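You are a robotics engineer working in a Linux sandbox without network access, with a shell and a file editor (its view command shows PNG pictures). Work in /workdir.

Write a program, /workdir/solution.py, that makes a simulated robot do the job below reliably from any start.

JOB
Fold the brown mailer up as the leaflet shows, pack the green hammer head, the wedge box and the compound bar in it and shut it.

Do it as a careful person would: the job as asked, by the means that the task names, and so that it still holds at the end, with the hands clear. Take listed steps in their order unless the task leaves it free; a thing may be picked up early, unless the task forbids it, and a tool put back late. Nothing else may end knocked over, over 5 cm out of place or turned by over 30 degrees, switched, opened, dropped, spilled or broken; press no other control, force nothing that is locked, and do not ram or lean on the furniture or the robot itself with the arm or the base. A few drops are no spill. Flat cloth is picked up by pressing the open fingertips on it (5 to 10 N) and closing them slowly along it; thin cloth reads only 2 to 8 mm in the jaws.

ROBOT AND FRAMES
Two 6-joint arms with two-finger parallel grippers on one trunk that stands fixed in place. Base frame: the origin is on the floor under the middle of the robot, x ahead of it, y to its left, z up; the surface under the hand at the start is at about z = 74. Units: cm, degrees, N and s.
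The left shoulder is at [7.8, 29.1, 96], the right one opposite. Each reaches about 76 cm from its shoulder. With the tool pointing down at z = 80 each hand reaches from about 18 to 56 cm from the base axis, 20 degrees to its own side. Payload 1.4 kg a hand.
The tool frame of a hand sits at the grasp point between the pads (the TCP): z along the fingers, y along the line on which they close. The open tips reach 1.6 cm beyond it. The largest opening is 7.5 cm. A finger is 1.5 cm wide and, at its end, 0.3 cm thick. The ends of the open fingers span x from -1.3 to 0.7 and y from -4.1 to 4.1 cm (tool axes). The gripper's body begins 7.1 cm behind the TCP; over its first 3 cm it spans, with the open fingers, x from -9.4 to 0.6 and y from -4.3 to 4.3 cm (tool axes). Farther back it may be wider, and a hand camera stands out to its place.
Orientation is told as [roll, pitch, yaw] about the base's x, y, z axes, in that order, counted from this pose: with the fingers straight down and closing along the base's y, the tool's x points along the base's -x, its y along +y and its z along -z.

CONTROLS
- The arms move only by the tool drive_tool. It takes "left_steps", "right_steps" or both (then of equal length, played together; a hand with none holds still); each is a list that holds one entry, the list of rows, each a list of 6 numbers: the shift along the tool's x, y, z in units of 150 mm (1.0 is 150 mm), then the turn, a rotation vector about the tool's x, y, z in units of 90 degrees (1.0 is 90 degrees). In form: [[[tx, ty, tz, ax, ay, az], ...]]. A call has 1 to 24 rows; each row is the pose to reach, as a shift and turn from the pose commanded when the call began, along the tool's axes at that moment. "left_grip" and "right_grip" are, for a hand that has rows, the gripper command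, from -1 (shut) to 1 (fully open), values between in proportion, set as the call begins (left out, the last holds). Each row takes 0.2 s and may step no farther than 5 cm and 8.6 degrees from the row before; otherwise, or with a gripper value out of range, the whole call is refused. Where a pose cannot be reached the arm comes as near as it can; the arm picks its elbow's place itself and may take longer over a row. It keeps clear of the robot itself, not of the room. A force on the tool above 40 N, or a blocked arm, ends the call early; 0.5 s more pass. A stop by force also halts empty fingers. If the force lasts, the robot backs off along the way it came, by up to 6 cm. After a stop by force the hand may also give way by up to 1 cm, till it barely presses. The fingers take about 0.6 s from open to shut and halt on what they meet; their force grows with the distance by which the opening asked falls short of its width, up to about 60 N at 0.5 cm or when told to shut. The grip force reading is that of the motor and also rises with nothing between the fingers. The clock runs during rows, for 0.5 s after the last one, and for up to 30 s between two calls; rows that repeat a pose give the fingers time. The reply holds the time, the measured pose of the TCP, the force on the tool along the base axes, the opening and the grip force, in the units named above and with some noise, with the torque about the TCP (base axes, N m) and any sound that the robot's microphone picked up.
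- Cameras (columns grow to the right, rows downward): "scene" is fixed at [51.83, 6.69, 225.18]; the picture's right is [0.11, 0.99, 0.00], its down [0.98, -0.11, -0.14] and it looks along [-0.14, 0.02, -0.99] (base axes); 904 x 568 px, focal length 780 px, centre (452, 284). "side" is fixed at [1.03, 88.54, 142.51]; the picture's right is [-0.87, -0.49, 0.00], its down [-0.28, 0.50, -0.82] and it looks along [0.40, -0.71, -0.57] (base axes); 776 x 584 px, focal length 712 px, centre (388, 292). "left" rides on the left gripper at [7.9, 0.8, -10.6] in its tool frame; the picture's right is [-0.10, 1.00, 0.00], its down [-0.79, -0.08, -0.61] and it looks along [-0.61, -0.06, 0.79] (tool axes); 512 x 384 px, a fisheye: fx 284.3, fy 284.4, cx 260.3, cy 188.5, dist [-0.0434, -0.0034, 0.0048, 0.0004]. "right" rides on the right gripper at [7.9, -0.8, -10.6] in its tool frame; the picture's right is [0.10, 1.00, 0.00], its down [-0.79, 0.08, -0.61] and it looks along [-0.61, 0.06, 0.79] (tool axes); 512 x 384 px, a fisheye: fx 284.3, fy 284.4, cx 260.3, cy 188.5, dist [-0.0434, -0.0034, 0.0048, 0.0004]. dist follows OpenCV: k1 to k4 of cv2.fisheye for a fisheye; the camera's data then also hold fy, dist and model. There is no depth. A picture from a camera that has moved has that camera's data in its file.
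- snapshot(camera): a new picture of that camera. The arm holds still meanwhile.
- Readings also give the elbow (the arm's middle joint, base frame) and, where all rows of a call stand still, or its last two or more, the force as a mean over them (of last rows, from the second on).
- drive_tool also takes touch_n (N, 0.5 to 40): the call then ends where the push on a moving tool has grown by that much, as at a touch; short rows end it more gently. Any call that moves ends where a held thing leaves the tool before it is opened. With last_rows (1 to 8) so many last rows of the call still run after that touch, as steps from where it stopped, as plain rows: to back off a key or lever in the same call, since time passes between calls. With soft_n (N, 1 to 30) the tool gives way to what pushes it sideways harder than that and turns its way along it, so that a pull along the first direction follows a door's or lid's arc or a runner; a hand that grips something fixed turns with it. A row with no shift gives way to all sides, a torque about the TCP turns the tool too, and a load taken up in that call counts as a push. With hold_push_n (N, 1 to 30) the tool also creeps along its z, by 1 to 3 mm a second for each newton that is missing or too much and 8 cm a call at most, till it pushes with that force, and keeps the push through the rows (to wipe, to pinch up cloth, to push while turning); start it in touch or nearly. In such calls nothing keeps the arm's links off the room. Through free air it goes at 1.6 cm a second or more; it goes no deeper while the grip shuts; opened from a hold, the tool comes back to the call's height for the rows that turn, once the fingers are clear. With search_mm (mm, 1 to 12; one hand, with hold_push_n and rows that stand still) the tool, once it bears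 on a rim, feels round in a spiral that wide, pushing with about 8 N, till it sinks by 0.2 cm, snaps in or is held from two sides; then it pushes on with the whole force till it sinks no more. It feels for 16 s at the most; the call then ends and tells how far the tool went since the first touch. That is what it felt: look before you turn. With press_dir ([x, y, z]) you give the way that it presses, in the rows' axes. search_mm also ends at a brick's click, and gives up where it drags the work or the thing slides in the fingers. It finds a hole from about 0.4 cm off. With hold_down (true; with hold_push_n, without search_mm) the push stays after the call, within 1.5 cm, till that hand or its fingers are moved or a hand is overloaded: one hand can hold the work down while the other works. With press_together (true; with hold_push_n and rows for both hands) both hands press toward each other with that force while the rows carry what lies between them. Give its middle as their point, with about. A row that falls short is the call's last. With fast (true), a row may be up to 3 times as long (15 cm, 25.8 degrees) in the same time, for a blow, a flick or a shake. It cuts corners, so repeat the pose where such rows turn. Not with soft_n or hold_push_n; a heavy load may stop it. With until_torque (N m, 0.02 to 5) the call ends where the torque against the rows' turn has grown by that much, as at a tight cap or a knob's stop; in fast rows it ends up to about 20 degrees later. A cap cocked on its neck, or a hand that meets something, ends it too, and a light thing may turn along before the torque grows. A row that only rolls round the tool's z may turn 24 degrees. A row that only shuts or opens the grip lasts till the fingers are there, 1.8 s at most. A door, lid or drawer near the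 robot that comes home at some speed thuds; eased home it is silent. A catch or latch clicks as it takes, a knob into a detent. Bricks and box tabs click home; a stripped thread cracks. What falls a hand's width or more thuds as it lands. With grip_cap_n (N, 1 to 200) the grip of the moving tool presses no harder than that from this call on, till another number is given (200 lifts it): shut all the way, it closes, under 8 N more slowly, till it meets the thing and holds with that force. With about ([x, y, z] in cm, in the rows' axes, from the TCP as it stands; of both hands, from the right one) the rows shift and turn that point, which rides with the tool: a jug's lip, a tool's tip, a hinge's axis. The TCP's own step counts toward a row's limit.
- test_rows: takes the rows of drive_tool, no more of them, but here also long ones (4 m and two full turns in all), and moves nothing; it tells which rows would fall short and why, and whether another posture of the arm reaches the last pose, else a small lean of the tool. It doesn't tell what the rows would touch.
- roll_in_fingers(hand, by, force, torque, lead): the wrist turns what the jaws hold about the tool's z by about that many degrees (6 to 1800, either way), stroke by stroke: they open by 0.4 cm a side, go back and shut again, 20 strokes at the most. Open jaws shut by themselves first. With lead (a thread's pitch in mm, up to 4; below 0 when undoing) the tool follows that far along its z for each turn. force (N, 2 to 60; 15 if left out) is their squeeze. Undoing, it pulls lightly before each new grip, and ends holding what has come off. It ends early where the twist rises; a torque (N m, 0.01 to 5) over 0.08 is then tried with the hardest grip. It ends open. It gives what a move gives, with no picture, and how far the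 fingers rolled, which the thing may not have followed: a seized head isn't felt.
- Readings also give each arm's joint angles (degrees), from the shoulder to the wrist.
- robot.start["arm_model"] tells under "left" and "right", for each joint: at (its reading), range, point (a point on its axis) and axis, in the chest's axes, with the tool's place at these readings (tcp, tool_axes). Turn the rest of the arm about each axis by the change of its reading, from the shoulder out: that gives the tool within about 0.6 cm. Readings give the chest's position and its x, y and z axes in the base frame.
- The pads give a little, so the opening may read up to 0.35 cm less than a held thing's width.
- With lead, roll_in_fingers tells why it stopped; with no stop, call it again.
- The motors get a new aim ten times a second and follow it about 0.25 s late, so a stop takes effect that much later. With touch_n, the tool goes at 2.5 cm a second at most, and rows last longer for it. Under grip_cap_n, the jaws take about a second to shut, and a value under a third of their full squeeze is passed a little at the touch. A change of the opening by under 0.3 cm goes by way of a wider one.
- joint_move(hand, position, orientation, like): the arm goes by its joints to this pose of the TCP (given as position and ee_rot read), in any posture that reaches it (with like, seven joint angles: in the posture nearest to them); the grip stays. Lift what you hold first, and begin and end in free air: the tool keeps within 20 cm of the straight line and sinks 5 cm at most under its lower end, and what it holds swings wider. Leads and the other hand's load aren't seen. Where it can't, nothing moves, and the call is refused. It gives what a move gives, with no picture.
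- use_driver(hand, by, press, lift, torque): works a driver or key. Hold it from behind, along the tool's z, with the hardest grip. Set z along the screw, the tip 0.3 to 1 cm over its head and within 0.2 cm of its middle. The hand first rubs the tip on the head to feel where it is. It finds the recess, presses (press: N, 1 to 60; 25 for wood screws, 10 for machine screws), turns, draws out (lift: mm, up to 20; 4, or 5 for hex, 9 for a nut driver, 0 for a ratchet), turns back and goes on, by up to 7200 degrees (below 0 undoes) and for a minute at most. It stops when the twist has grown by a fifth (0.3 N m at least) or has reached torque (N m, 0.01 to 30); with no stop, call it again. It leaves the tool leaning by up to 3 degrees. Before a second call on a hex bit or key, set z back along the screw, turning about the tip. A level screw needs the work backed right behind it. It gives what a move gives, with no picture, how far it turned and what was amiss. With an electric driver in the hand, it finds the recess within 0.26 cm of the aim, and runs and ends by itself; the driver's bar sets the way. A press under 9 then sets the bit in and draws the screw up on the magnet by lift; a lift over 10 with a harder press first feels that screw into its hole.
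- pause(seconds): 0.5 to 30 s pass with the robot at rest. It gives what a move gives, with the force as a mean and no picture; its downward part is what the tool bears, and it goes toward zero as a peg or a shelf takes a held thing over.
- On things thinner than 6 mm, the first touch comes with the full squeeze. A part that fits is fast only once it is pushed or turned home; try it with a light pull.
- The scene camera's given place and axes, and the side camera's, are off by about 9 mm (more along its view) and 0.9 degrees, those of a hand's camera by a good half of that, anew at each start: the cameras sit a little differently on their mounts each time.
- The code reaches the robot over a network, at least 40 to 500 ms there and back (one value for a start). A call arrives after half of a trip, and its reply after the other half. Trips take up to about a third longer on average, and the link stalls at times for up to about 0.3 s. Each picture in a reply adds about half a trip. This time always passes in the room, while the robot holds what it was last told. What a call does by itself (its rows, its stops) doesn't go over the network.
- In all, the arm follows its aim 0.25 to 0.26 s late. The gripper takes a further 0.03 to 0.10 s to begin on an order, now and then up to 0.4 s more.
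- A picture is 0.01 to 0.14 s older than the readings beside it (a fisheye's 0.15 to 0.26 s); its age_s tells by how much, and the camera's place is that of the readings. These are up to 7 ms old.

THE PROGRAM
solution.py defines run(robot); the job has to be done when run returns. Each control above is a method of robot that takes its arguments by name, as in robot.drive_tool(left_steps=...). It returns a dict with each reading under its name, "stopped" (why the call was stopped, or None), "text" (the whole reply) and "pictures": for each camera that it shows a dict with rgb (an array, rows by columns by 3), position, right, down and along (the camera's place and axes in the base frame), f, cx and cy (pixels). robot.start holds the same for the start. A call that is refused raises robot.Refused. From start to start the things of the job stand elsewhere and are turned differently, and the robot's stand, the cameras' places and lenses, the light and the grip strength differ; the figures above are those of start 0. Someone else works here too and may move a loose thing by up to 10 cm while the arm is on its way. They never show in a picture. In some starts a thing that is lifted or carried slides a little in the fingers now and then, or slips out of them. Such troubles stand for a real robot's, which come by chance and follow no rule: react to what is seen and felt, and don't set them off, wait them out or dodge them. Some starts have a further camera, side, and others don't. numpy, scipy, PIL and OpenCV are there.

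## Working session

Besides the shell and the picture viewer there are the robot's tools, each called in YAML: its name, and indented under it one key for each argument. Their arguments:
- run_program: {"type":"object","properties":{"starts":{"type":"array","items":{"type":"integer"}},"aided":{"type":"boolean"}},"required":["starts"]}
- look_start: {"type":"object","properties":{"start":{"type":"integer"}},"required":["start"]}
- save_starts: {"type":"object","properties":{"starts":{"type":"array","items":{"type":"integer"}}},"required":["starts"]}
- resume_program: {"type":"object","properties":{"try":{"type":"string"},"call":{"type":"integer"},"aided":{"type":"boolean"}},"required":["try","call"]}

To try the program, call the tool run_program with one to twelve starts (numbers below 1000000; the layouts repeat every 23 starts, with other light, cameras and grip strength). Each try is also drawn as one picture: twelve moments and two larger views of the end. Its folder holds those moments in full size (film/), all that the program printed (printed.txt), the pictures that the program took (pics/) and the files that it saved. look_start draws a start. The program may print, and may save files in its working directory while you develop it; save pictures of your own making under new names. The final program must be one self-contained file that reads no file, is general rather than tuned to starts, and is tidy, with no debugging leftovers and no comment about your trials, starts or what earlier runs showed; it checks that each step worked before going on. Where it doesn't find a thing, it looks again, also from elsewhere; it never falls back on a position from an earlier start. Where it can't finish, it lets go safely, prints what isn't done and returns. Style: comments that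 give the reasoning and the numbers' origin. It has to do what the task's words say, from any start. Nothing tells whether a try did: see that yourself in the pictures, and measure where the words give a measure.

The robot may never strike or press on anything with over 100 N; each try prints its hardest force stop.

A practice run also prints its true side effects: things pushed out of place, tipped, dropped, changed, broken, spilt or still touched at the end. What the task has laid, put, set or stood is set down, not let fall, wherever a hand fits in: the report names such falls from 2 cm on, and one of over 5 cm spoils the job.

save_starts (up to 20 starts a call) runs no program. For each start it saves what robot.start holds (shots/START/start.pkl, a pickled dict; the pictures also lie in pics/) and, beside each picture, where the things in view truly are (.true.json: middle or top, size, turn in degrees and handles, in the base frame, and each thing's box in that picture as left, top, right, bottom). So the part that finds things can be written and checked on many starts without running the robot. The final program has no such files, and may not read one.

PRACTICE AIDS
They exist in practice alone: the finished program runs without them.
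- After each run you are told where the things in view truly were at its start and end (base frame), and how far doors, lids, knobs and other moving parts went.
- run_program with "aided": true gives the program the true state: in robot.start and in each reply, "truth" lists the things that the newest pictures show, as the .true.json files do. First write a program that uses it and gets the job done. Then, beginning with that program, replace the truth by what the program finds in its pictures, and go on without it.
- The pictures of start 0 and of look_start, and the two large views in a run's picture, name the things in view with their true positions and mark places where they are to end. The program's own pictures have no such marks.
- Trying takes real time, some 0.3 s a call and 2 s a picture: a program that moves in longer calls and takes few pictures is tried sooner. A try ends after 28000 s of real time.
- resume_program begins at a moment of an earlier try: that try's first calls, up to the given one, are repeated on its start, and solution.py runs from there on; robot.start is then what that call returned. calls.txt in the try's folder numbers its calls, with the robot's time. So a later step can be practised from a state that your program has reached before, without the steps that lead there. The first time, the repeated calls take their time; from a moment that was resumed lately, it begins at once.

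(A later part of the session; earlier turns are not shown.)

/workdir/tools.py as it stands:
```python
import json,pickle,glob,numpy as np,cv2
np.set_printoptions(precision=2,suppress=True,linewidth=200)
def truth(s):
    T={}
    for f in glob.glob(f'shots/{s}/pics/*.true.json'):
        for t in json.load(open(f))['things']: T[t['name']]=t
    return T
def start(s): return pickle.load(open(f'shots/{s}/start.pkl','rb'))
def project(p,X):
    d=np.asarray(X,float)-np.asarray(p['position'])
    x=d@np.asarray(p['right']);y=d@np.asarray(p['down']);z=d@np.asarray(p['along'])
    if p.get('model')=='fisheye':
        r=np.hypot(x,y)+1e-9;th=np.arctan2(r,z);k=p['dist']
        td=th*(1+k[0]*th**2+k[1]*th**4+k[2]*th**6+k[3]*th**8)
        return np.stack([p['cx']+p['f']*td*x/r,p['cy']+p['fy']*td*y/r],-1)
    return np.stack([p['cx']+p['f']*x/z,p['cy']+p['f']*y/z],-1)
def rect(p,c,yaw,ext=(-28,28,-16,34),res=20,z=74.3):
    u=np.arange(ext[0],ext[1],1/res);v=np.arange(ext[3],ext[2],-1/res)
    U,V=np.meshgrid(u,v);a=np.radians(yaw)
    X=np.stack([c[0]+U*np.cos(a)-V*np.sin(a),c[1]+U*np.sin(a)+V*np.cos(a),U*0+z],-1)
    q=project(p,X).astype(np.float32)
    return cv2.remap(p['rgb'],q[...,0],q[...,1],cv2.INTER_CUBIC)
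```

run_program:
  starts: [6]
  aided: true

```text
start 6: the program ran to its end; ended at 48 s after 44 calls; force stops 0; side effects: none; picture: runs/003_start6/film.png
truly, at the start (base frame, cm): brown mailer middle [41.8, -0.3, 74.1], turned -93.0 degrees; green hammer head middle [30.8, 34.7, 75.1], turned -45.0 degrees; brown mailer inside top [42.2, -0.3, 74.3], turned -93.0 degrees; wedge box middle [40.8, -37.6, 74.9], turned 99.0 degrees; compound bar middle [51.2, -18.5, 74.9], turned -165.0 degrees; brown mailer left front ear middle [33.0, 12.8, 74.1], turned to -0.0 degrees (shut 90.0, open 0.0); brown mailer front wall middle [32.3, 0.1, 74.1], turned to 0.0 degrees (shut 90.0, open 0.0); brown mailer left outer wall middle [42.4, 13.4, 74.1], turned to 0.0 degrees (shut 90.0, open 0.0); brown mailer left wall top middle [42.6, 17.0, 74.1], turned to 0.0 degrees (shut 90.0, open 0.0); brown mailer left inner wall middle [42.7, 20.7, 74.1], turned to 0.0 degrees (shut 90.0, open 0.0); brown mailer right front ear middle [31.8, -12.6, 74.1], turned to -0.0 degrees (shut 90.0, open 0.0); brown mailer left back ear middle [51.7, 12.0, 74.1], turned to 0.0 degrees (shut 90.0, open 0.0); brown mailer back wall middle [51.3, -0.8, 74.1], turned to -0.0 degrees (shut 90.0, open 0.0); brown mailer right wall top middle [41.0, -17.7, 74.1], turned to 0.0 degrees (shut 90.0, open 0.0); brown mailer right inner wall middle [40.8, -21.3, 74.1], turned to 0.0 degrees (shut 90.0, open 0.0); brown mailer right outer wall middle [41.2, -14.0, 74.1], turned to 0.0 degrees (shut 90.0, open 0.0)
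truly, at the end (base frame, cm): brown mailer middle [41.8, 1.3, 74.2], turned -94.0 degrees; green hammer head middle [30.8, 34.7, 75.1], turned -45.0 degrees; brown mailer inside top [42.2, 1.3, 74.3], turned -94.0 degrees; wedge box middle [40.8, -37.6, 74.9], turned 99.0 degrees; compound bar middle [51.2, -18.5, 74.9], turned -165.0 degrees; brown mailer right inner wall middle [40.4, -19.6, 74.2], turned to 0.0 degrees (shut 90.0, open 0.0); brown mailer right wall top middle [40.7, -16.0, 74.1], turned to -0.0 degrees (shut 90.0, open 0.0); leaflet middle [70.7, 44.2, 87.3], turned -110.0 degrees; brown mailer left inner wall middle [43.3, 22.3, 74.2], turned to -0.0 degrees (shut 90.0, open 0.0); brown mailer right front ear middle [31.6, -10.7, 74.2], turned to 0.0 degrees (shut 90.0, open 0.0); brown mailer right outer wall middle [40.9, -12.3, 74.2], turned to -0.0 degrees (shut 90.0, open 0.0); brown mailer left wall top middle [43.0, 18.7, 74.2], turned to -0.0 degrees (shut 90.0, open 0.0); brown mailer left outer wall middle [42.8, 15.0, 74.2], turned to 0.0 degrees (shut 90.0, open 0.0); brown mailer right back ear middle [50.3, -12.0, 74.2], turned to 0.0 degrees (shut 90.0, open 0.0); brown mailer left back ear middle [52.1, 13.4, 74.2], turned to 0.0 degrees (shut 90.0, open 0.0); brown mailer left front ear middle [33.4, 14.7, 74.2], turned to 0.0 degrees (shut 90.0, open 0.0)
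truly, parts that move: brown mailer left front ear turns from 90 (shut) to 0 (open) degrees: -0 at the start, -0 to -0 on the way, 0 at the end; brown mailer front wall turns from 90 (shut) to 0 (open) degrees: 0 at the start, 0 to 0.1 on the way, 0.1 at the end; brown mailer left outer wall turns from 90 (shut) to 0 (open) degrees: 0 at the start, 0 to 0 on the way, 0 at the end; brown mailer left wall top turns from 90 (shut) to 0 (open) degrees: 0 at the start, 0 to 0 on the way, -0 at the end; brown mailer left inner wall turns from 90 (shut) to 0 (open) degrees: 0 at the start, 0 to 0 on the way, -0 at the end; brown mailer right front ear turns from 90 (shut) to 0 (open) degrees: -0 at the start, -0 to -0 on the way, 0 at the end; brown mailer left back ear turns from 90 (shut) to 0 (open) degrees: 0 at the start, 0 to 0 on the way, 0 at the end; brown mailer back wall turns from 90 (shut) to 0 (open) degrees: -0 at the start, -0 to -0 on the way, -0 at the end
1] [0.1, -0.4, 1.3] 24.9 [] None 0.51
left [36.   6.  94.4] [0, 0, 0] -> [35.9, 5.98, 94.24] [0.4, 0.4, 0.0] [-2.5, 2.7, -0.9] 25.9 [] None 0.53
1.4053473472595215 taken ['stopped', 'text', 'taken', 'truth', 'pictures']
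left hand would fall short: row 1, 2 (row 1: joint 4 at its end (1 is at the shoulder); short by 0.1 cm and 82.0 degrees; no clear posture reaches the last pose from here)
left [40.  0. 78.] [0, 0, 0] -> [40.0, 0.29, 78.13] [0.2, 0.1, 0.0] [-6.2, 4.3, 0.5] 28.6 [] None 1.25
left [40.  0. 77.] [0, 0, 0] -> [40.09, 0.05, 77.31] [-0.1, -0.2, 0.0] [0.9, -0.7, 0.4] 29.9 [] None 1.07
left [40.   0.  76.5] [0, 0, 0] -> [40.01, 0.13, 76.7] [0.1, 0.0, 0.0] [-1.2, 1.0, 0.4] 31.3 [] None 0.76
left [40.  0. 76.] [0, 0, 0] -> [40.09, 0.09, 76.15] [0.0, -0.1, 0.0] [-0.2, 0.8, 0.1] 32.7 [] None 0.72
left [40.   0.  75.5] [0, 0, 0] -> [40.13, 0.06, 76.04] [-0.1, -0.2, 0.0] [-0.1, -0.2, 1.2] 34.0 [] None 1.37
left [40.  0. 75.] [0, 0, 0] -> [40.15, 0.05, 76.0] [-0.1, -0.2, 0.0] [1.3, 0.2, 3.6] 35.4 [] None 1.72
left [40.   0.  74.5] [0, 0, 0] -> [40.13, 0.03, 75.97] [-0.1, -0.2, 0.0] [-0.3, 0.2, 6.2] 36.7 [] None 1.49
left [40.  0. 74.] [0, 0, 0] -> [40.12, 0.02, 75.94] [-0.1, -0.2, 0.0] [-1.7, 1.2, 7.1] 38.1 [] None 1.64
left [40.   0.  73.5] [0, 0, 0] -> [40.15, 0.05, 75.9] [-0.1, -0.2, 0.0] [0.2, 0.8, 9.6] 39.4 [] None 1.72
left [40.  0. 73.] [0, 0, 0] -> [40.15, 0.05, 75.87] [-0.1, -0.1, 0.0] [-2.1, 1.7, 8.8] 40.8 [] None 1.56
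left [40.   5.  74.5] [0, 0, 0] -> [40.5, 3.16, 75.96] [-4.1, -1.1, 0.3] [2.3, -3.0, 4.3] 43.1 [] None 1.94
[{'name': 'brown mailer', 'centre': [41.9, 1.3, 74.1], 'size': [20.6, 12.3, 0.3], 'yaw': -94.0, 'tilt': 0, 'foot_top_z': [74.0, 74.3]}]
left [40.  5. 95.] [0, 0, 0] -> [39.97, 4.56, 95.27] [-1.0, -0.2, 0.0] [-1.6, 2.2, -1.2] 46.1 [] None 1.73
0.8559451103210449 clock: 47.6
left_position: [45.08, 40.29, 99.84]
left_ee_rot: [0.1, -9.7, 0.3]
left_ft_force: [4.2, 2.1, 1.8]
left_moment: [0.01, -0.03, 0.03]
left_gripper_width: 0.0
left_grip_force: 43.1
left_joint angles: [-14.1, 32.5, 0.0, 57.5, 80.6, 87.8, -13.7]
left_elbow: [21.88, 33.81, 118.29]
right_position: [29.82, -34.75, 95.23]
right_ee_rot: [-0.1, -0.1, -0.1]
right_ft_force: [2.6, 0.7, 0.1]
right_moment: [0.01, 0.03, -0.02]
right_gripper_width: 7.52
right_grip_force: 0.1
right_joint angles: [-9.5, 3.4, 0.0, 107.4, 69.1, 90.1, -9.4]
right_elbow: [9.5, -30.69, 122.55]
chest position: [0.02, -0.0, 96.0]
chest axes: [[1.0, 0.0002, 0.0], [-0.0002, 1.0, 0.0], [0.0, 0.0, 1.0]]
```

```bash
cd /workdir; ls runs/003_start6 runs/003_start6/*/; head -52 runs/003_start6/printed.txt | cut -c1-400 | grep -v "^right_\|^left_\|^chest"; head -5 runs/003_start6/calls.txt
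```

```text
runs/003_start6:
calls.txt
film
film.png
pics
printed.txt
solution.py

runs/003_start6/film/:
00_0s.png
01_5s.png
02_11s.png
03_11s.png
04_17s.png
05_23s.png
06_29s.png
07_34s.png
08_39s.png
09_39s.png
10_43s.png
11_48s.png

runs/003_start6/pics/:
000_left.json
000_left.png
000_right.json
000_right.png
000_scene.json
000_scene.png
000_side.json
000_side.png
030_left.json
030_left.png
045_left.json
045_left.png
046_side.json
046_side.png
048_scene.json
048_scene.png
051_left.json
051_left.png
['Refused', 'start']
right [ 30. -35.  95.] [0, 0, 0] -> [29.85, -34.69, 95.3] [-0.1, -0.2, -0.3] [-2.7, 0.5, -0.2] 1.9 [] None 1.1
clock: 1.9
right joints allow a turn about the tool's z of: [130.0, -110.0]
['stopped', 'text', 'clock', 'left_position', 'left_ee_rot', 'left_ft_force', 'left_moment', 'left_gripper_width', 'left_grip_force', 'left_joint angles', 'left_elbow', 'right_position', 'right_ee_rot', 'right_ft_force', 'right_moment', 'right_gripper_width', 'right_grip_force', 'right_joint angles', 'right_elbow', "right joints allow a turn about the tool's z of", 'chest position', 'chest axes', 
left [35.  5. 95.] [0, 0, 0] -> [34.95, 5.05, 94.89] [-0.1, -0.3, -0.1] [-1.2, 1.5, 0.0] 3.5 [] None 0.93
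left [35.2  5.  95. ] [0, 0, 0] -> [35.14, 5.02, 94.94] [0.0, -0.2, 0.0] [-4.6, 3.1, -1.7] 4.5 [] None 0.65
left [35.4  5.  95. ] [0, 0, 0] -> [35.32, 4.93, 94.95] [-0.1, -0.2, 0.1] [-1.9, 0.4, -0.1] 5.4 [] None 0.55
left [35.6  5.  95. ] [0, 0, 0] -> [35.54, 4.89, 94.95] [0.0, -0.2, 0.1] [-1.7, 0.9, -0.7] 6.4 [] None 0.81
left [35.8  5.  95. ] [0, 0, 0] -> [35.72, 4.86, 95.01] [-0.1, -0.2, 0.1] [-1.7, 0.6, -0.3] 7.4 [] None 0.54
left [36.  5. 95.] [0, 0, 0] -> [36.0, 4.92, 95.16] [0.0, -0.2, 0.1] [-2.5, 2.6, -2.6] 8.4 [] None 0.53
left [36.   5.2 95. ] [0, 0, 0] -> [36.06, 4.97, 95.14] [-0.1, -0.3, 0.1] [-1.7, -0.7, -0.2] 9.3 [] None 0.5
left [36.   5.4 95. ] [0, 0, 0] -> [36.05, 5.2, 95.02] [0.1, 0.0, 0.1] [3.9, -4.0, 1.0] 10.3 [] None 0.51
left [36.   5.6 95. ] [0, 0, 0] -> [35.93, 5.61, 94.83] [0.4, 0.4, 0.1] [1.9, -1.7, 0.6] 11.2 [] None 0.54
left [36.   5.8 95. ] [0, 0, 0] -> [35.84, 5.79, 94.8] [0.5, 0.5, 0.1] [-3.0, 1.1, -1.3] 12.2 [] None 0.87
left [36.  6. 95.] [0, 0, 0] -> [35.98, 6.04, 94.83] [0.4, 0.4, 0.1] [3.6, -3.1, 1.1] 13.1 [] None 0.62
left [36.   6.  95.2] [0, 0, 0] -> [35.83, 5.95, 94.87] [0.5, 0.5, 0.0] [-0.1, -0.3, -1.6] 14.1 [] None 0.52
left [36.   6.  95.4] [0, 0, 0] -> [35.96, 6.03, 95.0] [0.4, 0.4, 0.1] [-5.0, 2.6, -2.0] 15.1 [] None 0.58
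left [36.   6.  95.6] [0, 0, 0] -> [36.0, 6.0, 95.22] [0.4, 0.3, 0.1] [-4.2, 3.1, -2.5] 16.1 [] None 0.58
left [36.   6.  95.8] [0, 0, 0] -> [36.0, 5.98, 95.52] [0.3, 0.2, 0.1] [-1.6, 0.0, -0.1] 17.1 [] None 0.6
left [36.  6. 96.] [0, 0, 0] -> [36.04, 5.98, 95.73] [0.2, 0.1, 0.1] [-1.0, 1.0, -0.3] 18.0 [] None 0.97
left [36.   6.  95.8] [0, 0, 0] -> [36.03, 5.85, 95.73] [0.1, 0.0, 0.0] [4.3, -2.7, 2.4] 19.0 [] None 0.56
left [36.   6.  95.6] [0, 0, 0] -> [36.05, 5.9, 95.6] [0.2, 0.1, 0.0] [0.5, -0.8, 0.7] 20.0 [] None 0.58
left [36.   6.  95.4] [0, 0, 0] -> [36.02, 6.0, 95.35] [0.3, 0.2, 0.1] [1.2, -0.4, 0.1] 21.0 [] None 0.58
left [36.   6.  95.2] [0, 0, 0] -> [36.07, 5.96, 95.28] [0.2, 0.1, 0.1] [1.5, 0.0, 0.3] 22.0 [] None 0.55
left [36.  6. 95.] [0, 0, 0] -> [36.0, 6.01, 94.98] [0.3, 0.3, 0.1] [1.2, -0.4, 0.2] 23.0 [] None 0.65
left [36.   6.  94.8] [0, 0, 0] -> [36.02, 5.99, 94.79] [0.3, 0.3, 0.1] [0.2, -1.9, 0.4] 23.9 [] None 0.79
left [36.   6.  94.6] [0, 0, 0] -> [36.04, 6.02, 94.43] [0.3, 0.3, 0.1] [0.1, -0.4, 1.3] 24.9 [] None 0.51
left [36.   6.  94.4] [0, 0, 0] -> [35.9, 5.98, 94.24] [0.4, 0.4, 0.0] [-2.5, 2.7, -0.9] 25.9 [] None 0.53
1.4053473472595215 taken ['stopped', 'text', 'taken', 'truth', 'pictures']
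left hand would fall short: row 1, 2 (row 1: joint 4 at its end (1 is at the shoulder); short by 0.1 cm and 82.0 degrees; no clear posture reaches the last pose from here)
left [40.  0. 78.] [0, 0, 0] -> [40.0, 0.29, 78.13] [0.2, 0.1, 0.0] [-6.2, 4.3, 0.5] 28.6 [] None 1.25
left [40.  0. 77.] [0, 0, 0] -> [40.09, 0.05, 77.31] [-0.1, -0.2, 0.0] [0.9, -0.7, 0.4] 29.9 [] None 1.07
left [40.   0.  76.5] [0, 0, 0] -> [40.01, 0.13, 76.7] [0.1, 0.0, 0.0] [-1.2, 1.0, 0.4] 31.3 [] None 0.76
1 1.9 s drive_tool
2 3.5 s drive_tool
3 4.5 s drive_tool
4 5.4 s drive_tool
5 6.4 s drive_tool
```

View /workdir/runs/003_start6/film.png

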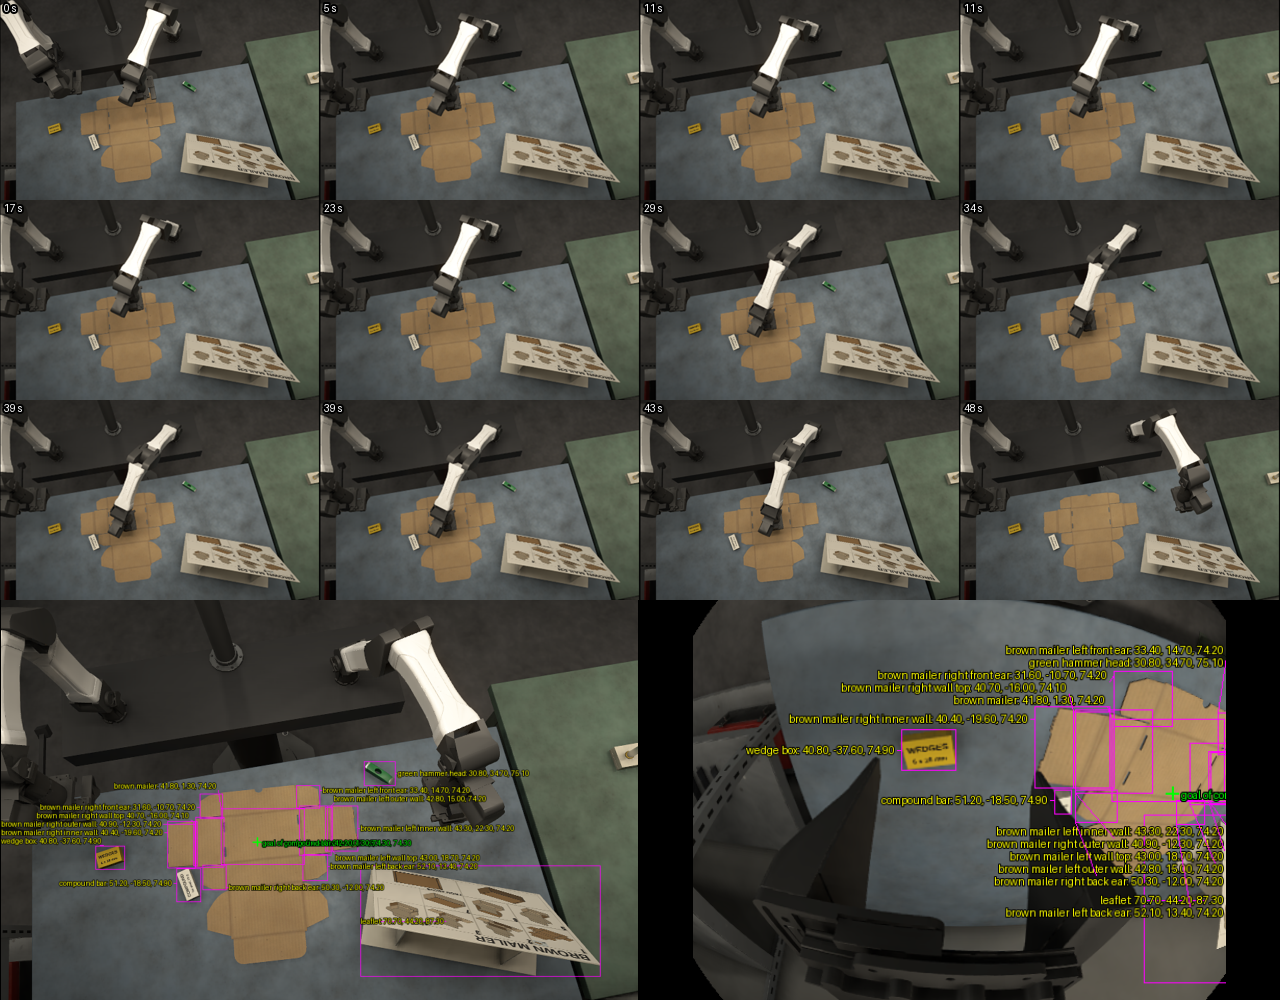

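```bash
cd /workdir && mkdir -p src && cat > src/kin.py <<'E'
import numpy as np
from scipy.spatial.transform import Rotation

DOWN = np.diag([-1.0, 1.0, -1.0])
SIGN = {"left": 1.0, "right": -1.0}
Q_LOW = np.array([-148.0, -88, 2, -88, 2, -118])
Q_HIGH = np.array([173.0, 118, 175, 88, 178, 118])
Q_HOME = np.array([0.0, 0, 90, 0, 90, 0])


def turn(axis, degrees):
    axis = np.asarray(axis, float)
    x, y, z = axis / np.linalg.norm(axis)
    k = np.array([[0, -z, y], [z, 0, -x], [-y, x, 0]])
    a = np.radians(degrees)
    return np.eye(3) + np.sin(a) * k + (1 - np.cos(a)) * k @ k


def from_rpy(rpy):
    return Rotation.from_euler("xyz", rpy, degrees=True).as_matrix() @ DOWN


def to_rpy(R):
    return Rotation.from_matrix(R @ DOWN).as_euler("xyz", degrees=True)


def chain(hand, q):
    s = SIGN[hand]
    y = 30 * s
    points = np.array([[6, y, 91.9], [8, y, 96], [8, y, 122.4], [32.5, y, 128.4], [39.9, y, 128.4], [43.43, y, 128.4]])
    axes = np.array([[0, 0, -s], [0, 1, 0], [0, 1, 0], [0, 1, 0], [0, 0, s], [-s, 0, 0]])
    R, t = np.eye(3), np.zeros(3)
    P, A = [], []
    for p, a, d in zip(points, axes, np.asarray(q) - Q_HOME):
        P.append(R @ p + t)
        A.append(R @ a)
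        r = turn(a, d)
        t = t + R @ (p - r @ p)
        R = R @ r
    return R @ [56.53, y, 124.0] + t, R @ np.array([[0, 0, 1.0], [0, 1, 0], [-1, 0, 0]]), np.array(P), np.array(A)


def joints_for(hand, p, R):
    s = SIGN[hand]
    w = p - R @ [4.4, 0, 16.63] - [6, 30 * s, 96]
    az = np.degrees(np.arctan2(w[1], w[0]))
    M = turn([0, 0, 1], -az) @ R
    z = M[:, 2]
    swing = np.degrees(np.arcsin(np.clip(z[1], -1, 1)))
    pitch = np.degrees(np.arctan2(-z[2], z[0]))
    N = turn([0, 0, 1], -swing) @ turn([0, 1, 0], -pitch) @ M
    roll = np.degrees(np.arctan2(N[2, 1], N[1, 1]))
    r = np.hypot(w[0], w[1]) - 2 - 7.4 * np.cos(np.radians(pitch))
    h = w[2] + 7.4 * np.sin(np.radians(pitch))
    a, b, d = 26.4, np.hypot(24.5, 6), np.hypot(r, h)
    if d >= a + b or d < 2:
        return None
    q2 = 90 - np.degrees(np.arctan2(h, r) + np.arccos((a * a + d * d - b * b) / (2 * a * d)))
    q3 = 180 - np.degrees(np.arccos((a * a + b * b - d * d) / (2 * a * b)) - np.arctan2(6, 24.5))
    return np.array([-s * az, q2, q3, pitch - q2 - q3 + 90, 90 + s * swing, -s * roll])


def margin(hand, p, R):
    q = joints_for(hand, p, R)
    if q is None:
        return -99.0
    return min((q - Q_LOW).min(), (Q_HIGH - q).min(), q[2] - 20)
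E
cat > /tmp/t.py <<'E'
exec(open('src/kin.py').read())
from tools import *
for s in (0,1):
  st=start(s)
  for h in SIGN:
    q=np.delete(st[h+'_joint angles'],2);p,R,_,_=chain(h,q);print(p,to_rpy(R),st[h+'_position'],st[h+'_ee_rot'],joints_for(h,p,R)-q)
print(chain('left',[-14.1, 32.5, 57.5, 80.6, 87.8, -13.7])[0],[45.08, 40.29, 99.84])
q=np.array([20,30,100,20,60,50.]);print(joints_for('right',*chain('right',q)[:2]))
# reach: max radial distance for tip on table with given lean (positive = tip points outward)
for lean in (-60,-45,-30,-15,0,15,30,45,60):
    o=[]
    for yaw in (0,90):
      for z in (75,85,95):
        R=turn([0,1,0],-lean)@turn([0,0,1],yaw)@DOWN
        ok=[x-6 for x in range(10,90) if margin('left',np.array([x,30,z])-R@[0,0,1.6],R)>2]
        o.append((ok[0],ok[-1]) if ok else None)
    print(lean,o)
E
PYTHONPATH=. python3 /tmp/t.py
cat src/kin.py > solution.py; cat >> solution.py <<'E'
import pickle,time
def run(robot):
    print('t0',time.time())
    rng=np.random.default_rng(1)
    D=[]
    def jm(h,p,R):
        return robot.joint_move(hand=h,position=[float(x) for x in p],orientation=[float(x) for x in to_rpy(R)])
    def grip(h,g): return robot.drive_tool(**{h+'_steps':[[[0]*6]],h+'_grip':g})
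    def snap(h,r,tag):
        s=robot.snapshot(camera=h);D.append((tag,h,r,s))
    c=np.array([t for t in robot.start['truth'] if t['name']=='brown mailer'][0]['centre'])
    for h in SIGN: jm(h,[26,SIGN[h]*42,98],DOWN)
    D.append(('scene',None,None,robot.snapshot(camera='scene')))
    for h in SIGN:
        n=0
        while n<26:
            R=turn([*rng.normal(size=2),0],rng.uniform(0,45))@turn([0,0,1],-SIGN[h]*45+rng.uniform(-110,110))@DOWN
            look=R@[-.61,0,.79]
            if look[2]>-0.5: continue
            z=rng.uniform(84,98)
            aim=c+[rng.uniform(-6,12),rng.uniform(-14,14),0]
            p=aim+look*(z-74)/look[2]
            if margin(h,p,R)<5 or p[0]<24 or p[0]>50 or SIGN[h]*p[1]<-10: continue
            try: r=jm(h,p,R)
            except robot.Refused as e: print(e);continue
            if n==16: r=grip(h,0)
            if n==21: r=grip(h,-1)
            snap(h,r,'cal');n+=1
        grip(h,1)
        jm(h,[26,SIGN[h]*42,98],DOWN)
    if abs(c[0]-41.8)<.2:
        r=jm('left',[50,42,92],turn([0,1,0],-15)@DOWN);snap('left',r,'leaf')
        jm('right',[36,-12,92],turn([0,0,1],90)@turn([0,1,0],-65)@DOWN)
        for yaw in (0,-45,-90,-135,45):
            R=turn([0,0,1],yaw)@DOWN
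            r=jm('left',np.array([36,6,88])+R@[4.4,0,0],R);snap('right',r,'grip')
        grip('left',-1)
        for yaw in (0,-90):
            R=turn([0,0,1],yaw)@DOWN
            r=jm('left',np.array([36,3,88])+R@[4.4,0,0],R);snap('right',r,'grip')
    pickle.dump(D,open('cal.pkl','wb'))
    print('t1',time.time())
E
```

```text
Traceback (most recent call last):
  File "/tmp/t.py", line 2, in <module>
    from tools import *
  File "/workdir/tools.py", line 1, in <module>
    import json,pickle,glob,numpy as np,cv2
ModuleNotFoundError: No module named 'cv2'
```

run_program:
  starts: [6,7,18]
  aided: true

```text
start 6: the program ran to its end; ended at 126 s after 133 calls; force stops 0; side effects: none; picture: runs/004_start6/film.png
truly, at the start (base frame, cm): brown mailer middle [41.8, -0.3, 74.1], turned -93.0 degrees; green hammer head middle [30.8, 34.7, 75.1], turned -45.0 degrees; brown mailer inside top [42.2, -0.3, 74.3], turned -93.0 degrees; wedge box middle [40.8, -37.6, 74.9], turned 99.0 degrees; compound bar middle [51.2, -18.5, 74.9], turned -165.0 degrees; brown mailer left front ear middle [33.0, 12.8, 74.1], turned to -0.0 degrees (shut 90.0, open 0.0); brown mailer front wall middle [32.3, 0.1, 74.1], turned to 0.0 degrees (shut 90.0, open 0.0); brown mailer left outer wall middle [42.4, 13.4, 74.1], turned to 0.0 degrees (shut 90.0, open 0.0); brown mailer left wall top middle [42.6, 17.0, 74.1], turned to 0.0 degrees (shut 90.0, open 0.0); brown mailer left inner wall middle [42.7, 20.7, 74.1], turned to 0.0 degrees (shut 90.0, open 0.0); brown mailer right front ear middle [31.8, -12.6, 74.1], turned to -0.0 degrees (shut 90.0, open 0.0); brown mailer left back ear middle [51.7, 12.0, 74.1], turned to 0.0 degrees (shut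 90.0, open 0.0); brown mailer back wall middle [51.3, -0.8, 74.1], turned to -0.0 degrees (shut 90.0, open 0.0); brown mailer right wall top middle [41.0, -17.7, 74.1], turned to 0.0 degrees (shut 90.0, open 0.0); brown mailer right inner wall middle [40.8, -21.3, 74.1], turned to 0.0 degrees (shut 90.0, open 0.0); brown mailer right outer wall middle [41.2, -14.0, 74.1], turned to 0.0 degrees (shut 90.0, open 0.0)
truly, at the end (base frame, cm): brown mailer middle [41.8, -0.3, 74.1], turned -93.0 degrees; green hammer head middle [30.8, 34.7, 75.1], turned -45.0 degrees; brown mailer inside top [42.2, -0.3, 74.3], turned -93.0 degrees; wedge box middle [40.8, -37.6, 74.9], turned 99.0 degrees; compound bar middle [51.2, -18.5, 74.9], turned -165.0 degrees; brown mailer left front ear middle [33.0, 12.8, 74.1], turned to -0.0 degrees (shut 90.0, open 0.0); brown mailer left outer wall middle [42.4, 13.4, 74.1], turned to 0.0 degrees (shut 90.0, open 0.0); brown mailer front wall middle [32.3, 0.1, 74.1], turned to 0.0 degrees (shut 90.0, open 0.0); brown mailer left wall top middle [42.6, 17.0, 74.1], turned to 0.0 degrees (shut 90.0, open 0.0); brown mailer right front ear middle [31.8, -12.6, 74.1], turned to -0.0 degrees (shut 90.0, open 0.0); brown mailer left inner wall middle [42.7, 20.7, 74.1], turned to 0.0 degrees (shut 90.0, open 0.0); brown mailer right outer wall middle [41.2, -14.0, 74.1], turned to 0.0 degrees (shut 90.0, open 0.0); brown mailer right wall top middle [41.0, -17.7, 74.1], turned to 0.0 degrees (shut 90.0, open 0.0); brown mailer left back ear middle [51.7, 12.0, 74.1], turned to 0.0 degrees (shut 90.0, open 0.0); brown mailer right inner wall middle [40.8, -21.3, 74.1], turned to 0.0 degrees (shut 90.0, open 0.0); brown mailer back wall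 middle [51.3, -0.8, 74.1], turned to -0.0 degrees (shut 90.0, open 0.0)
truly, parts that move: brown mailer left front ear turns from 90 (shut) to 0 (open) degrees: -0 at the start, -0 to -0 on the way, -0 at the end; brown mailer front wall turns from 90 (shut) to 0 (open) degrees: 0 at the start, 0 to 0 on the way, 0 at the end; brown mailer left outer wall turns from 90 (shut) to 0 (open) degrees: 0 at the start, 0 to 0 on the way, 0 at the end; brown mailer left wall top turns from 90 (shut) to 0 (open) degrees: 0 at the start, 0 to 0 on the way, 0 at the end; brown mailer left inner wall turns from 90 (shut) to 0 (open) degrees: 0 at the start, 0 to 0 on the way, 0 at the end; brown mailer right front ear turns from 90 (shut) to 0 (open) degrees: -0 at the start, -0 to -0 on the way, -0 at the end; brown mailer left back ear turns from 90 (shut) to 0 (open) degrees: 0 at the start, 0 to 0 on the way, 0 at the end; brown mailer back wall turns from 90 (shut) to 0 (open) degrees: -0 at the start, -0 to -0 on the way, -0 at the end
t0 1797944279.5426955
t1 1797944426.877128

start 7: the program ran to its end; ended at 88 s after 115 calls; force stops 0; side effects: none; picture: runs/004_start7/film.png
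truly, at the start (base frame, cm): brown mailer middle [34.9, 0.9, 74.1], turned -90.0 degrees; green hammer head middle [40.5, 47.3, 75.1], turned -118.0 degrees; brown mailer inside top [35.3, 0.9, 74.3], turned -90.0 degrees; wedge box middle [23.8, -25.0, 74.9], turned 45.0 degrees; compound bar middle [46.6, -31.4, 74.9], turned 21.0 degrees; brown mailer right wall top middle [34.9, -16.5, 74.1], turned to 0.0 degrees (shut 90.0, open 0.0); brown mailer right outer wall middle [34.9, -12.8, 74.1], turned to 0.0 degrees (shut 90.0, open 0.0); brown mailer right inner wall middle [34.9, -20.2, 74.1], turned to 0.0 degrees (shut 90.0, open 0.0); brown mailer left outer wall middle [34.9, 14.6, 74.1], turned to 0.0 degrees (shut 90.0, open 0.0); brown mailer left front ear middle [25.6, 13.6, 74.1], turned to -0.0 degrees (shut 90.0, open 0.0); brown mailer left wall top middle [34.9, 18.2, 74.1], turned to 0.0 degrees (shut 90.0, open 0.0); brown mailer right back ear middle [44.3, -11.9, 74.1], turned to 0.0 degrees (shut 90.0, open 0.0); brown mailer left inner wall middle [34.9, 21.9, 74.1], turned to 0.0 degrees (shut 90.0, open 0.0); brown mailer right front ear middle [25.5, -11.9, 74.1], turned to -0.0 degrees (shut 90.0, open 0.0); brown mailer front wall middle [25.4, 0.9, 74.1], turned to 0.0 degrees (shut 90.0, open 0.0); brown mailer left back ear middle [44.3, 13.6, 74.1], turned to 0.0 degrees (shut 90.0, open 0.0)
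truly, at the end (base frame, cm): brown mailer middle [34.9, 0.9, 74.1], turned -90.0 degrees; green hammer head middle [40.5, 47.3, 75.1], turned -118.0 degrees; brown mailer inside top [35.3, 0.9, 74.3], turned -90.0 degrees; wedge box middle [23.8, -25.0, 74.9], turned 45.0 degrees; compound bar middle [46.6, -31.4, 74.9], turned 21.0 degrees; brown mailer left inner wall middle [34.9, 21.9, 74.1], turned to 0.0 degrees (shut 90.0, open 0.0); brown mailer right inner wall middle [34.9, -20.2, 74.1], turned to 0.0 degrees (shut 90.0, open 0.0); brown mailer left wall top middle [34.9, 18.2, 74.1], turned to 0.0 degrees (shut 90.0, open 0.0); brown mailer right wall top middle [34.9, -16.5, 74.1], turned to 0.0 degrees (shut 90.0, open 0.0); brown mailer left front ear middle [25.6, 13.6, 74.1], turned to -0.0 degrees (shut 90.0, open 0.0); brown mailer left outer wall middle [34.9, 14.6, 74.1], turned to 0.0 degrees (shut 90.0, open 0.0); brown mailer right front ear middle [25.5, -11.9, 74.1], turned to -0.0 degrees (shut 90.0, open 0.0); brown mailer right outer wall middle [34.9, -12.8, 74.1], turned to 0.0 degrees (shut 90.0, open 0.0); brown mailer left back ear middle [44.3, 13.6, 74.1], turned to 0.0 degrees (shut 90.0, open 0.0); brown mailer right back ear middle [44.3, -11.9, 74.1], turned to 0.0 degrees (shut 90.0, open 0.0)
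truly, parts that move: brown mailer right wall top turns from 90 (shut) to 0 (open) degrees: 0 at the start, 0 to 0 on the way, 0 at the end; brown mailer right outer wall turns from 90 (shut) to 0 (open) degrees: 0 at the start, 0 to 0 on the way, 0 at the end; brown mailer right inner wall turns from 90 (shut) to 0 (open) degrees: 0 at the start, 0 to 0 on the way, 0 at the end; brown mailer left outer wall turns from 90 (shut) to 0 (open) degrees: 0 at the start, 0 to 0 on the way, 0 at the end; brown mailer left front ear turns from 90 (shut) to 0 (open) degrees: -0 at the start, -0 to -0 on the way, -0 at the end; brown mailer left wall top turns from 90 (shut) to 0 (open) degrees: 0 at the start, 0 to 0 on the way, 0 at the end; brown mailer right back ear turns from 90 (shut) to 0 (open) degrees: 0 at the start, 0 to 0 on the way, 0 at the end; brown mailer left inner wall turns from 90 (shut) to 0 (open) degrees: 0 at the start, 0 to 0 on the way, 0 at the end
t0 1797944277.977546
t1 1797944398.6138232

start 18: the program ran to its end; ended at 116 s after 115 calls; force stops 0; side effects: none; picture: runs/004_start18/film.png
truly, at the start (base frame, cm): brown mailer middle [37.3, -3.6, 74.1], turned -98.0 degrees; green hammer head middle [37.7, 41.1, 75.1], turned 177.0 degrees; brown mailer inside top [37.7, -3.7, 74.3], turned -98.0 degrees; wedge box middle [49.4, -35.2, 74.9], turned -61.0 degrees; compound bar middle [31.2, -35.1, 74.9], turned -4.0 degrees; brown mailer left front ear middle [29.7, 10.3, 74.1], turned to -0.0 degrees (shut 90.0, open 0.0); brown mailer left outer wall middle [39.1, 10.0, 74.1], turned to 0.0 degrees (shut 90.0, open 0.0); brown mailer left wall top middle [39.6, 13.6, 74.1], turned to 0.0 degrees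 (shut 90.0, open 0.0); brown mailer front wall middle [27.9, -2.3, 74.1], turned to 0.0 degrees (shut 90.0, open 0.0); brown mailer left inner wall middle [40.1, 17.2, 74.1], turned to 0.0 degrees (shut 90.0, open 0.0); brown mailer left back ear middle [48.3, 7.8, 74.1], turned to 0.0 degrees (shut 90.0, open 0.0); brown mailer back wall middle [46.7, -4.9, 74.1], turned to -0.0 degrees (shut 90.0, open 0.0); brown mailer right front ear middle [26.3, -15.0, 74.1], turned to -0.0 degrees (shut 90.0, open 0.0); brown mailer right outer wall middle [35.4, -17.2, 74.1], turned to 0.0 degrees (shut 90.0, open 0.0); brown mailer left lid wing middle [57.6, 5.4, 74.1], turned to 0.0 degrees (shut 90.0, open 0.0); brown mailer lid middle [56.0, -6.2, 74.1], turned to -0.0 degrees (shut 90.0, open 0.0)
truly, at the end (base frame, cm): brown mailer middle [37.3, -3.6, 74.1], turned -98.0 degrees; green hammer head middle [37.7, 41.1, 75.1], turned 177.0 degrees; brown mailer inside top [37.7, -3.7, 74.3], turned -98.0 degrees; wedge box middle [49.4, -35.2, 74.9], turned -61.0 degrees; compound bar middle [31.2, -35.1, 74.9], turned -4.0 degrees; brown mailer right inner wall middle [34.4, -24.4, 74.1], turned to 0.0 degrees (shut 90.0, open 0.0); brown mailer right wall top middle [34.9, -20.8, 74.1], turned to 0.0 degrees (shut 90.0, open 0.0); brown mailer right outer wall middle [35.4, -17.2, 74.1], turned to 0.0 degrees (shut 90.0, open 0.0); brown mailer right front ear middle [26.3, -15.0, 74.1], turned to -0.0 degrees (shut 90.0, open 0.0); brown mailer left inner wall middle [40.1, 17.2, 74.1], turned to 0.0 degrees (shut 90.0, open 0.0); brown mailer right back ear middle [44.8, -17.5, 74.1], turned to 0.0 degrees (shut 90.0, open 0.0); brown mailer left wall top middle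 [39.6, 13.6, 74.1], turned to 0.0 degrees (shut 90.0, open 0.0); brown mailer left front ear middle [29.7, 10.3, 74.1], turned to -0.0 degrees (shut 90.0, open 0.0); brown mailer left outer wall middle [39.1, 10.0, 74.1], turned to 0.0 degrees (shut 90.0, open 0.0); brown mailer right lid wing middle [54.4, -17.8, 74.1], turned to 0.0 degrees (shut 90.0, open 0.0)
truly, parts that move: brown mailer left front ear turns from 90 (shut) to 0 (open) degrees: -0 at the start, -0 to -0 on the way, -0 at the end; brown mailer left outer wall turns from 90 (shut) to 0 (open) degrees: 0 at the start, 0 to 0 on the way, 0 at the end; brown mailer left wall top turns from 90 (shut) to 0 (open) degrees: 0 at the start, 0 to 0 on the way, 0 at the end; brown mailer front wall turns from 90 (shut) to 0 (open) degrees: 0 at the start, 0 to 0 on the way, 0 at the end; brown mailer left inner wall turns from 90 (shut) to 0 (open) degrees: 0 at the start, 0 to 0 on the way, 0 at the end; brown mailer left back ear turns from 90 (shut) to 0 (open) degrees: 0 at the start, 0 to 0 on the way, 0 at the end; brown mailer back wall turns from 90 (shut) to 0 (open) degrees: -0 at the start, -0 to -0 on the way, -0 at the end; brown mailer right front ear turns from 90 (shut) to 0 (open) degrees: -0 at the start, -0 to -0 on the way, -0 at the end
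t0 1797944279.251677
t1 1797944414.6305132
```

```bash
cd /workdir && cp /tmp/t.py t.py && python3 t.py; python3 -c "
from tools import *
D=pickle.load(open('runs/004_start6/cal.pkl','rb'))
ims=[s['pictures'][h]['rgb'] for t,h,r,s in D if t=='grip']
ims=[(255*(i/255.)**0.5).astype(np.uint8) for i in ims]
ims=[cv2.resize(i[::-1,::-1][100:,60:452],None,fx=1.25,fy=1.25) for i in ims]
ims.append(ims[0]*0)
cv2.imwrite('v/g.png',np.vstack([np.hstack(ims[:4]),np.hstack(ims[4:8])])[...,::-1])
l=[s['pictures'][h]['rgb'] for t,h,r,s in D if t=='leaf'][0]
cv2.imwrite('v/l.png',cv2.resize(l[::-1,::-1,::-1],None,fx=2,fy=2,interpolation=cv2.INTER_CUBIC))
"
```

```text
[29.05 16.04 99.75] [0.23 1.12 0.01] [29.08, 16.05, 99.76] [0.2, 1.0, 0.1] [-0. -0.  0.  0.  0. -0.]
[27.01 -4.61 95.24] [ 0.85 -0.29  0.1 ] [26.98, -4.63, 95.25] [0.8, -0.3, 0.1] [ 0. -0.  0.  0.  0.  0.]
[27.39 -0.27 98.05] [ 0.04 -0.36 -0.1 ] [27.41, -0.29, 98.06] [0.0, -0.4, -0.1] [ 0.  0. -0.  0.  0.  0.]
[ 26.23 -37.11 102.53] [-0.19  0.06  0.4 ] [26.2, -37.1, 102.54] [-0.2, 0.1, 0.4] [ 0. -0.  0. -0.  0.  0.]
[45.08 40.23 99.83] [45.08, 40.29, 99.84]
[ 20.  30. 100.  20.  60.  50.]
-60 [(4, 19), (4, 13), None, (4, 19), (4, 11), None]
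-45 [(4, 26), (4, 20), None, (4, 27), (4, 19), None]
-30 [(4, 34), (4, 28), None, (4, 37), (4, 30), None]
-15 [(4, 42), (4, 38), (8, 24), (4, 46), (4, 41), (16, 24)]
0 [(6, 48), (4, 46), (6, 39), (10, 53), (4, 50), (10, 43)]
15 [(13, 55), (4, 53), (6, 49), (17, 59), (4, 58), (9, 54)]
30 [(20, 62), (8, 60), (6, 56), (24, 66), (4, 64), (11, 61)]
45 [(27, 68), (15, 67), (10, 64), (7, 71), (7, 70), (14, 68)]
60 [(34, 73), (30, 73), (17, 71), (10, 74), (10, 75), (16, 74)]
```

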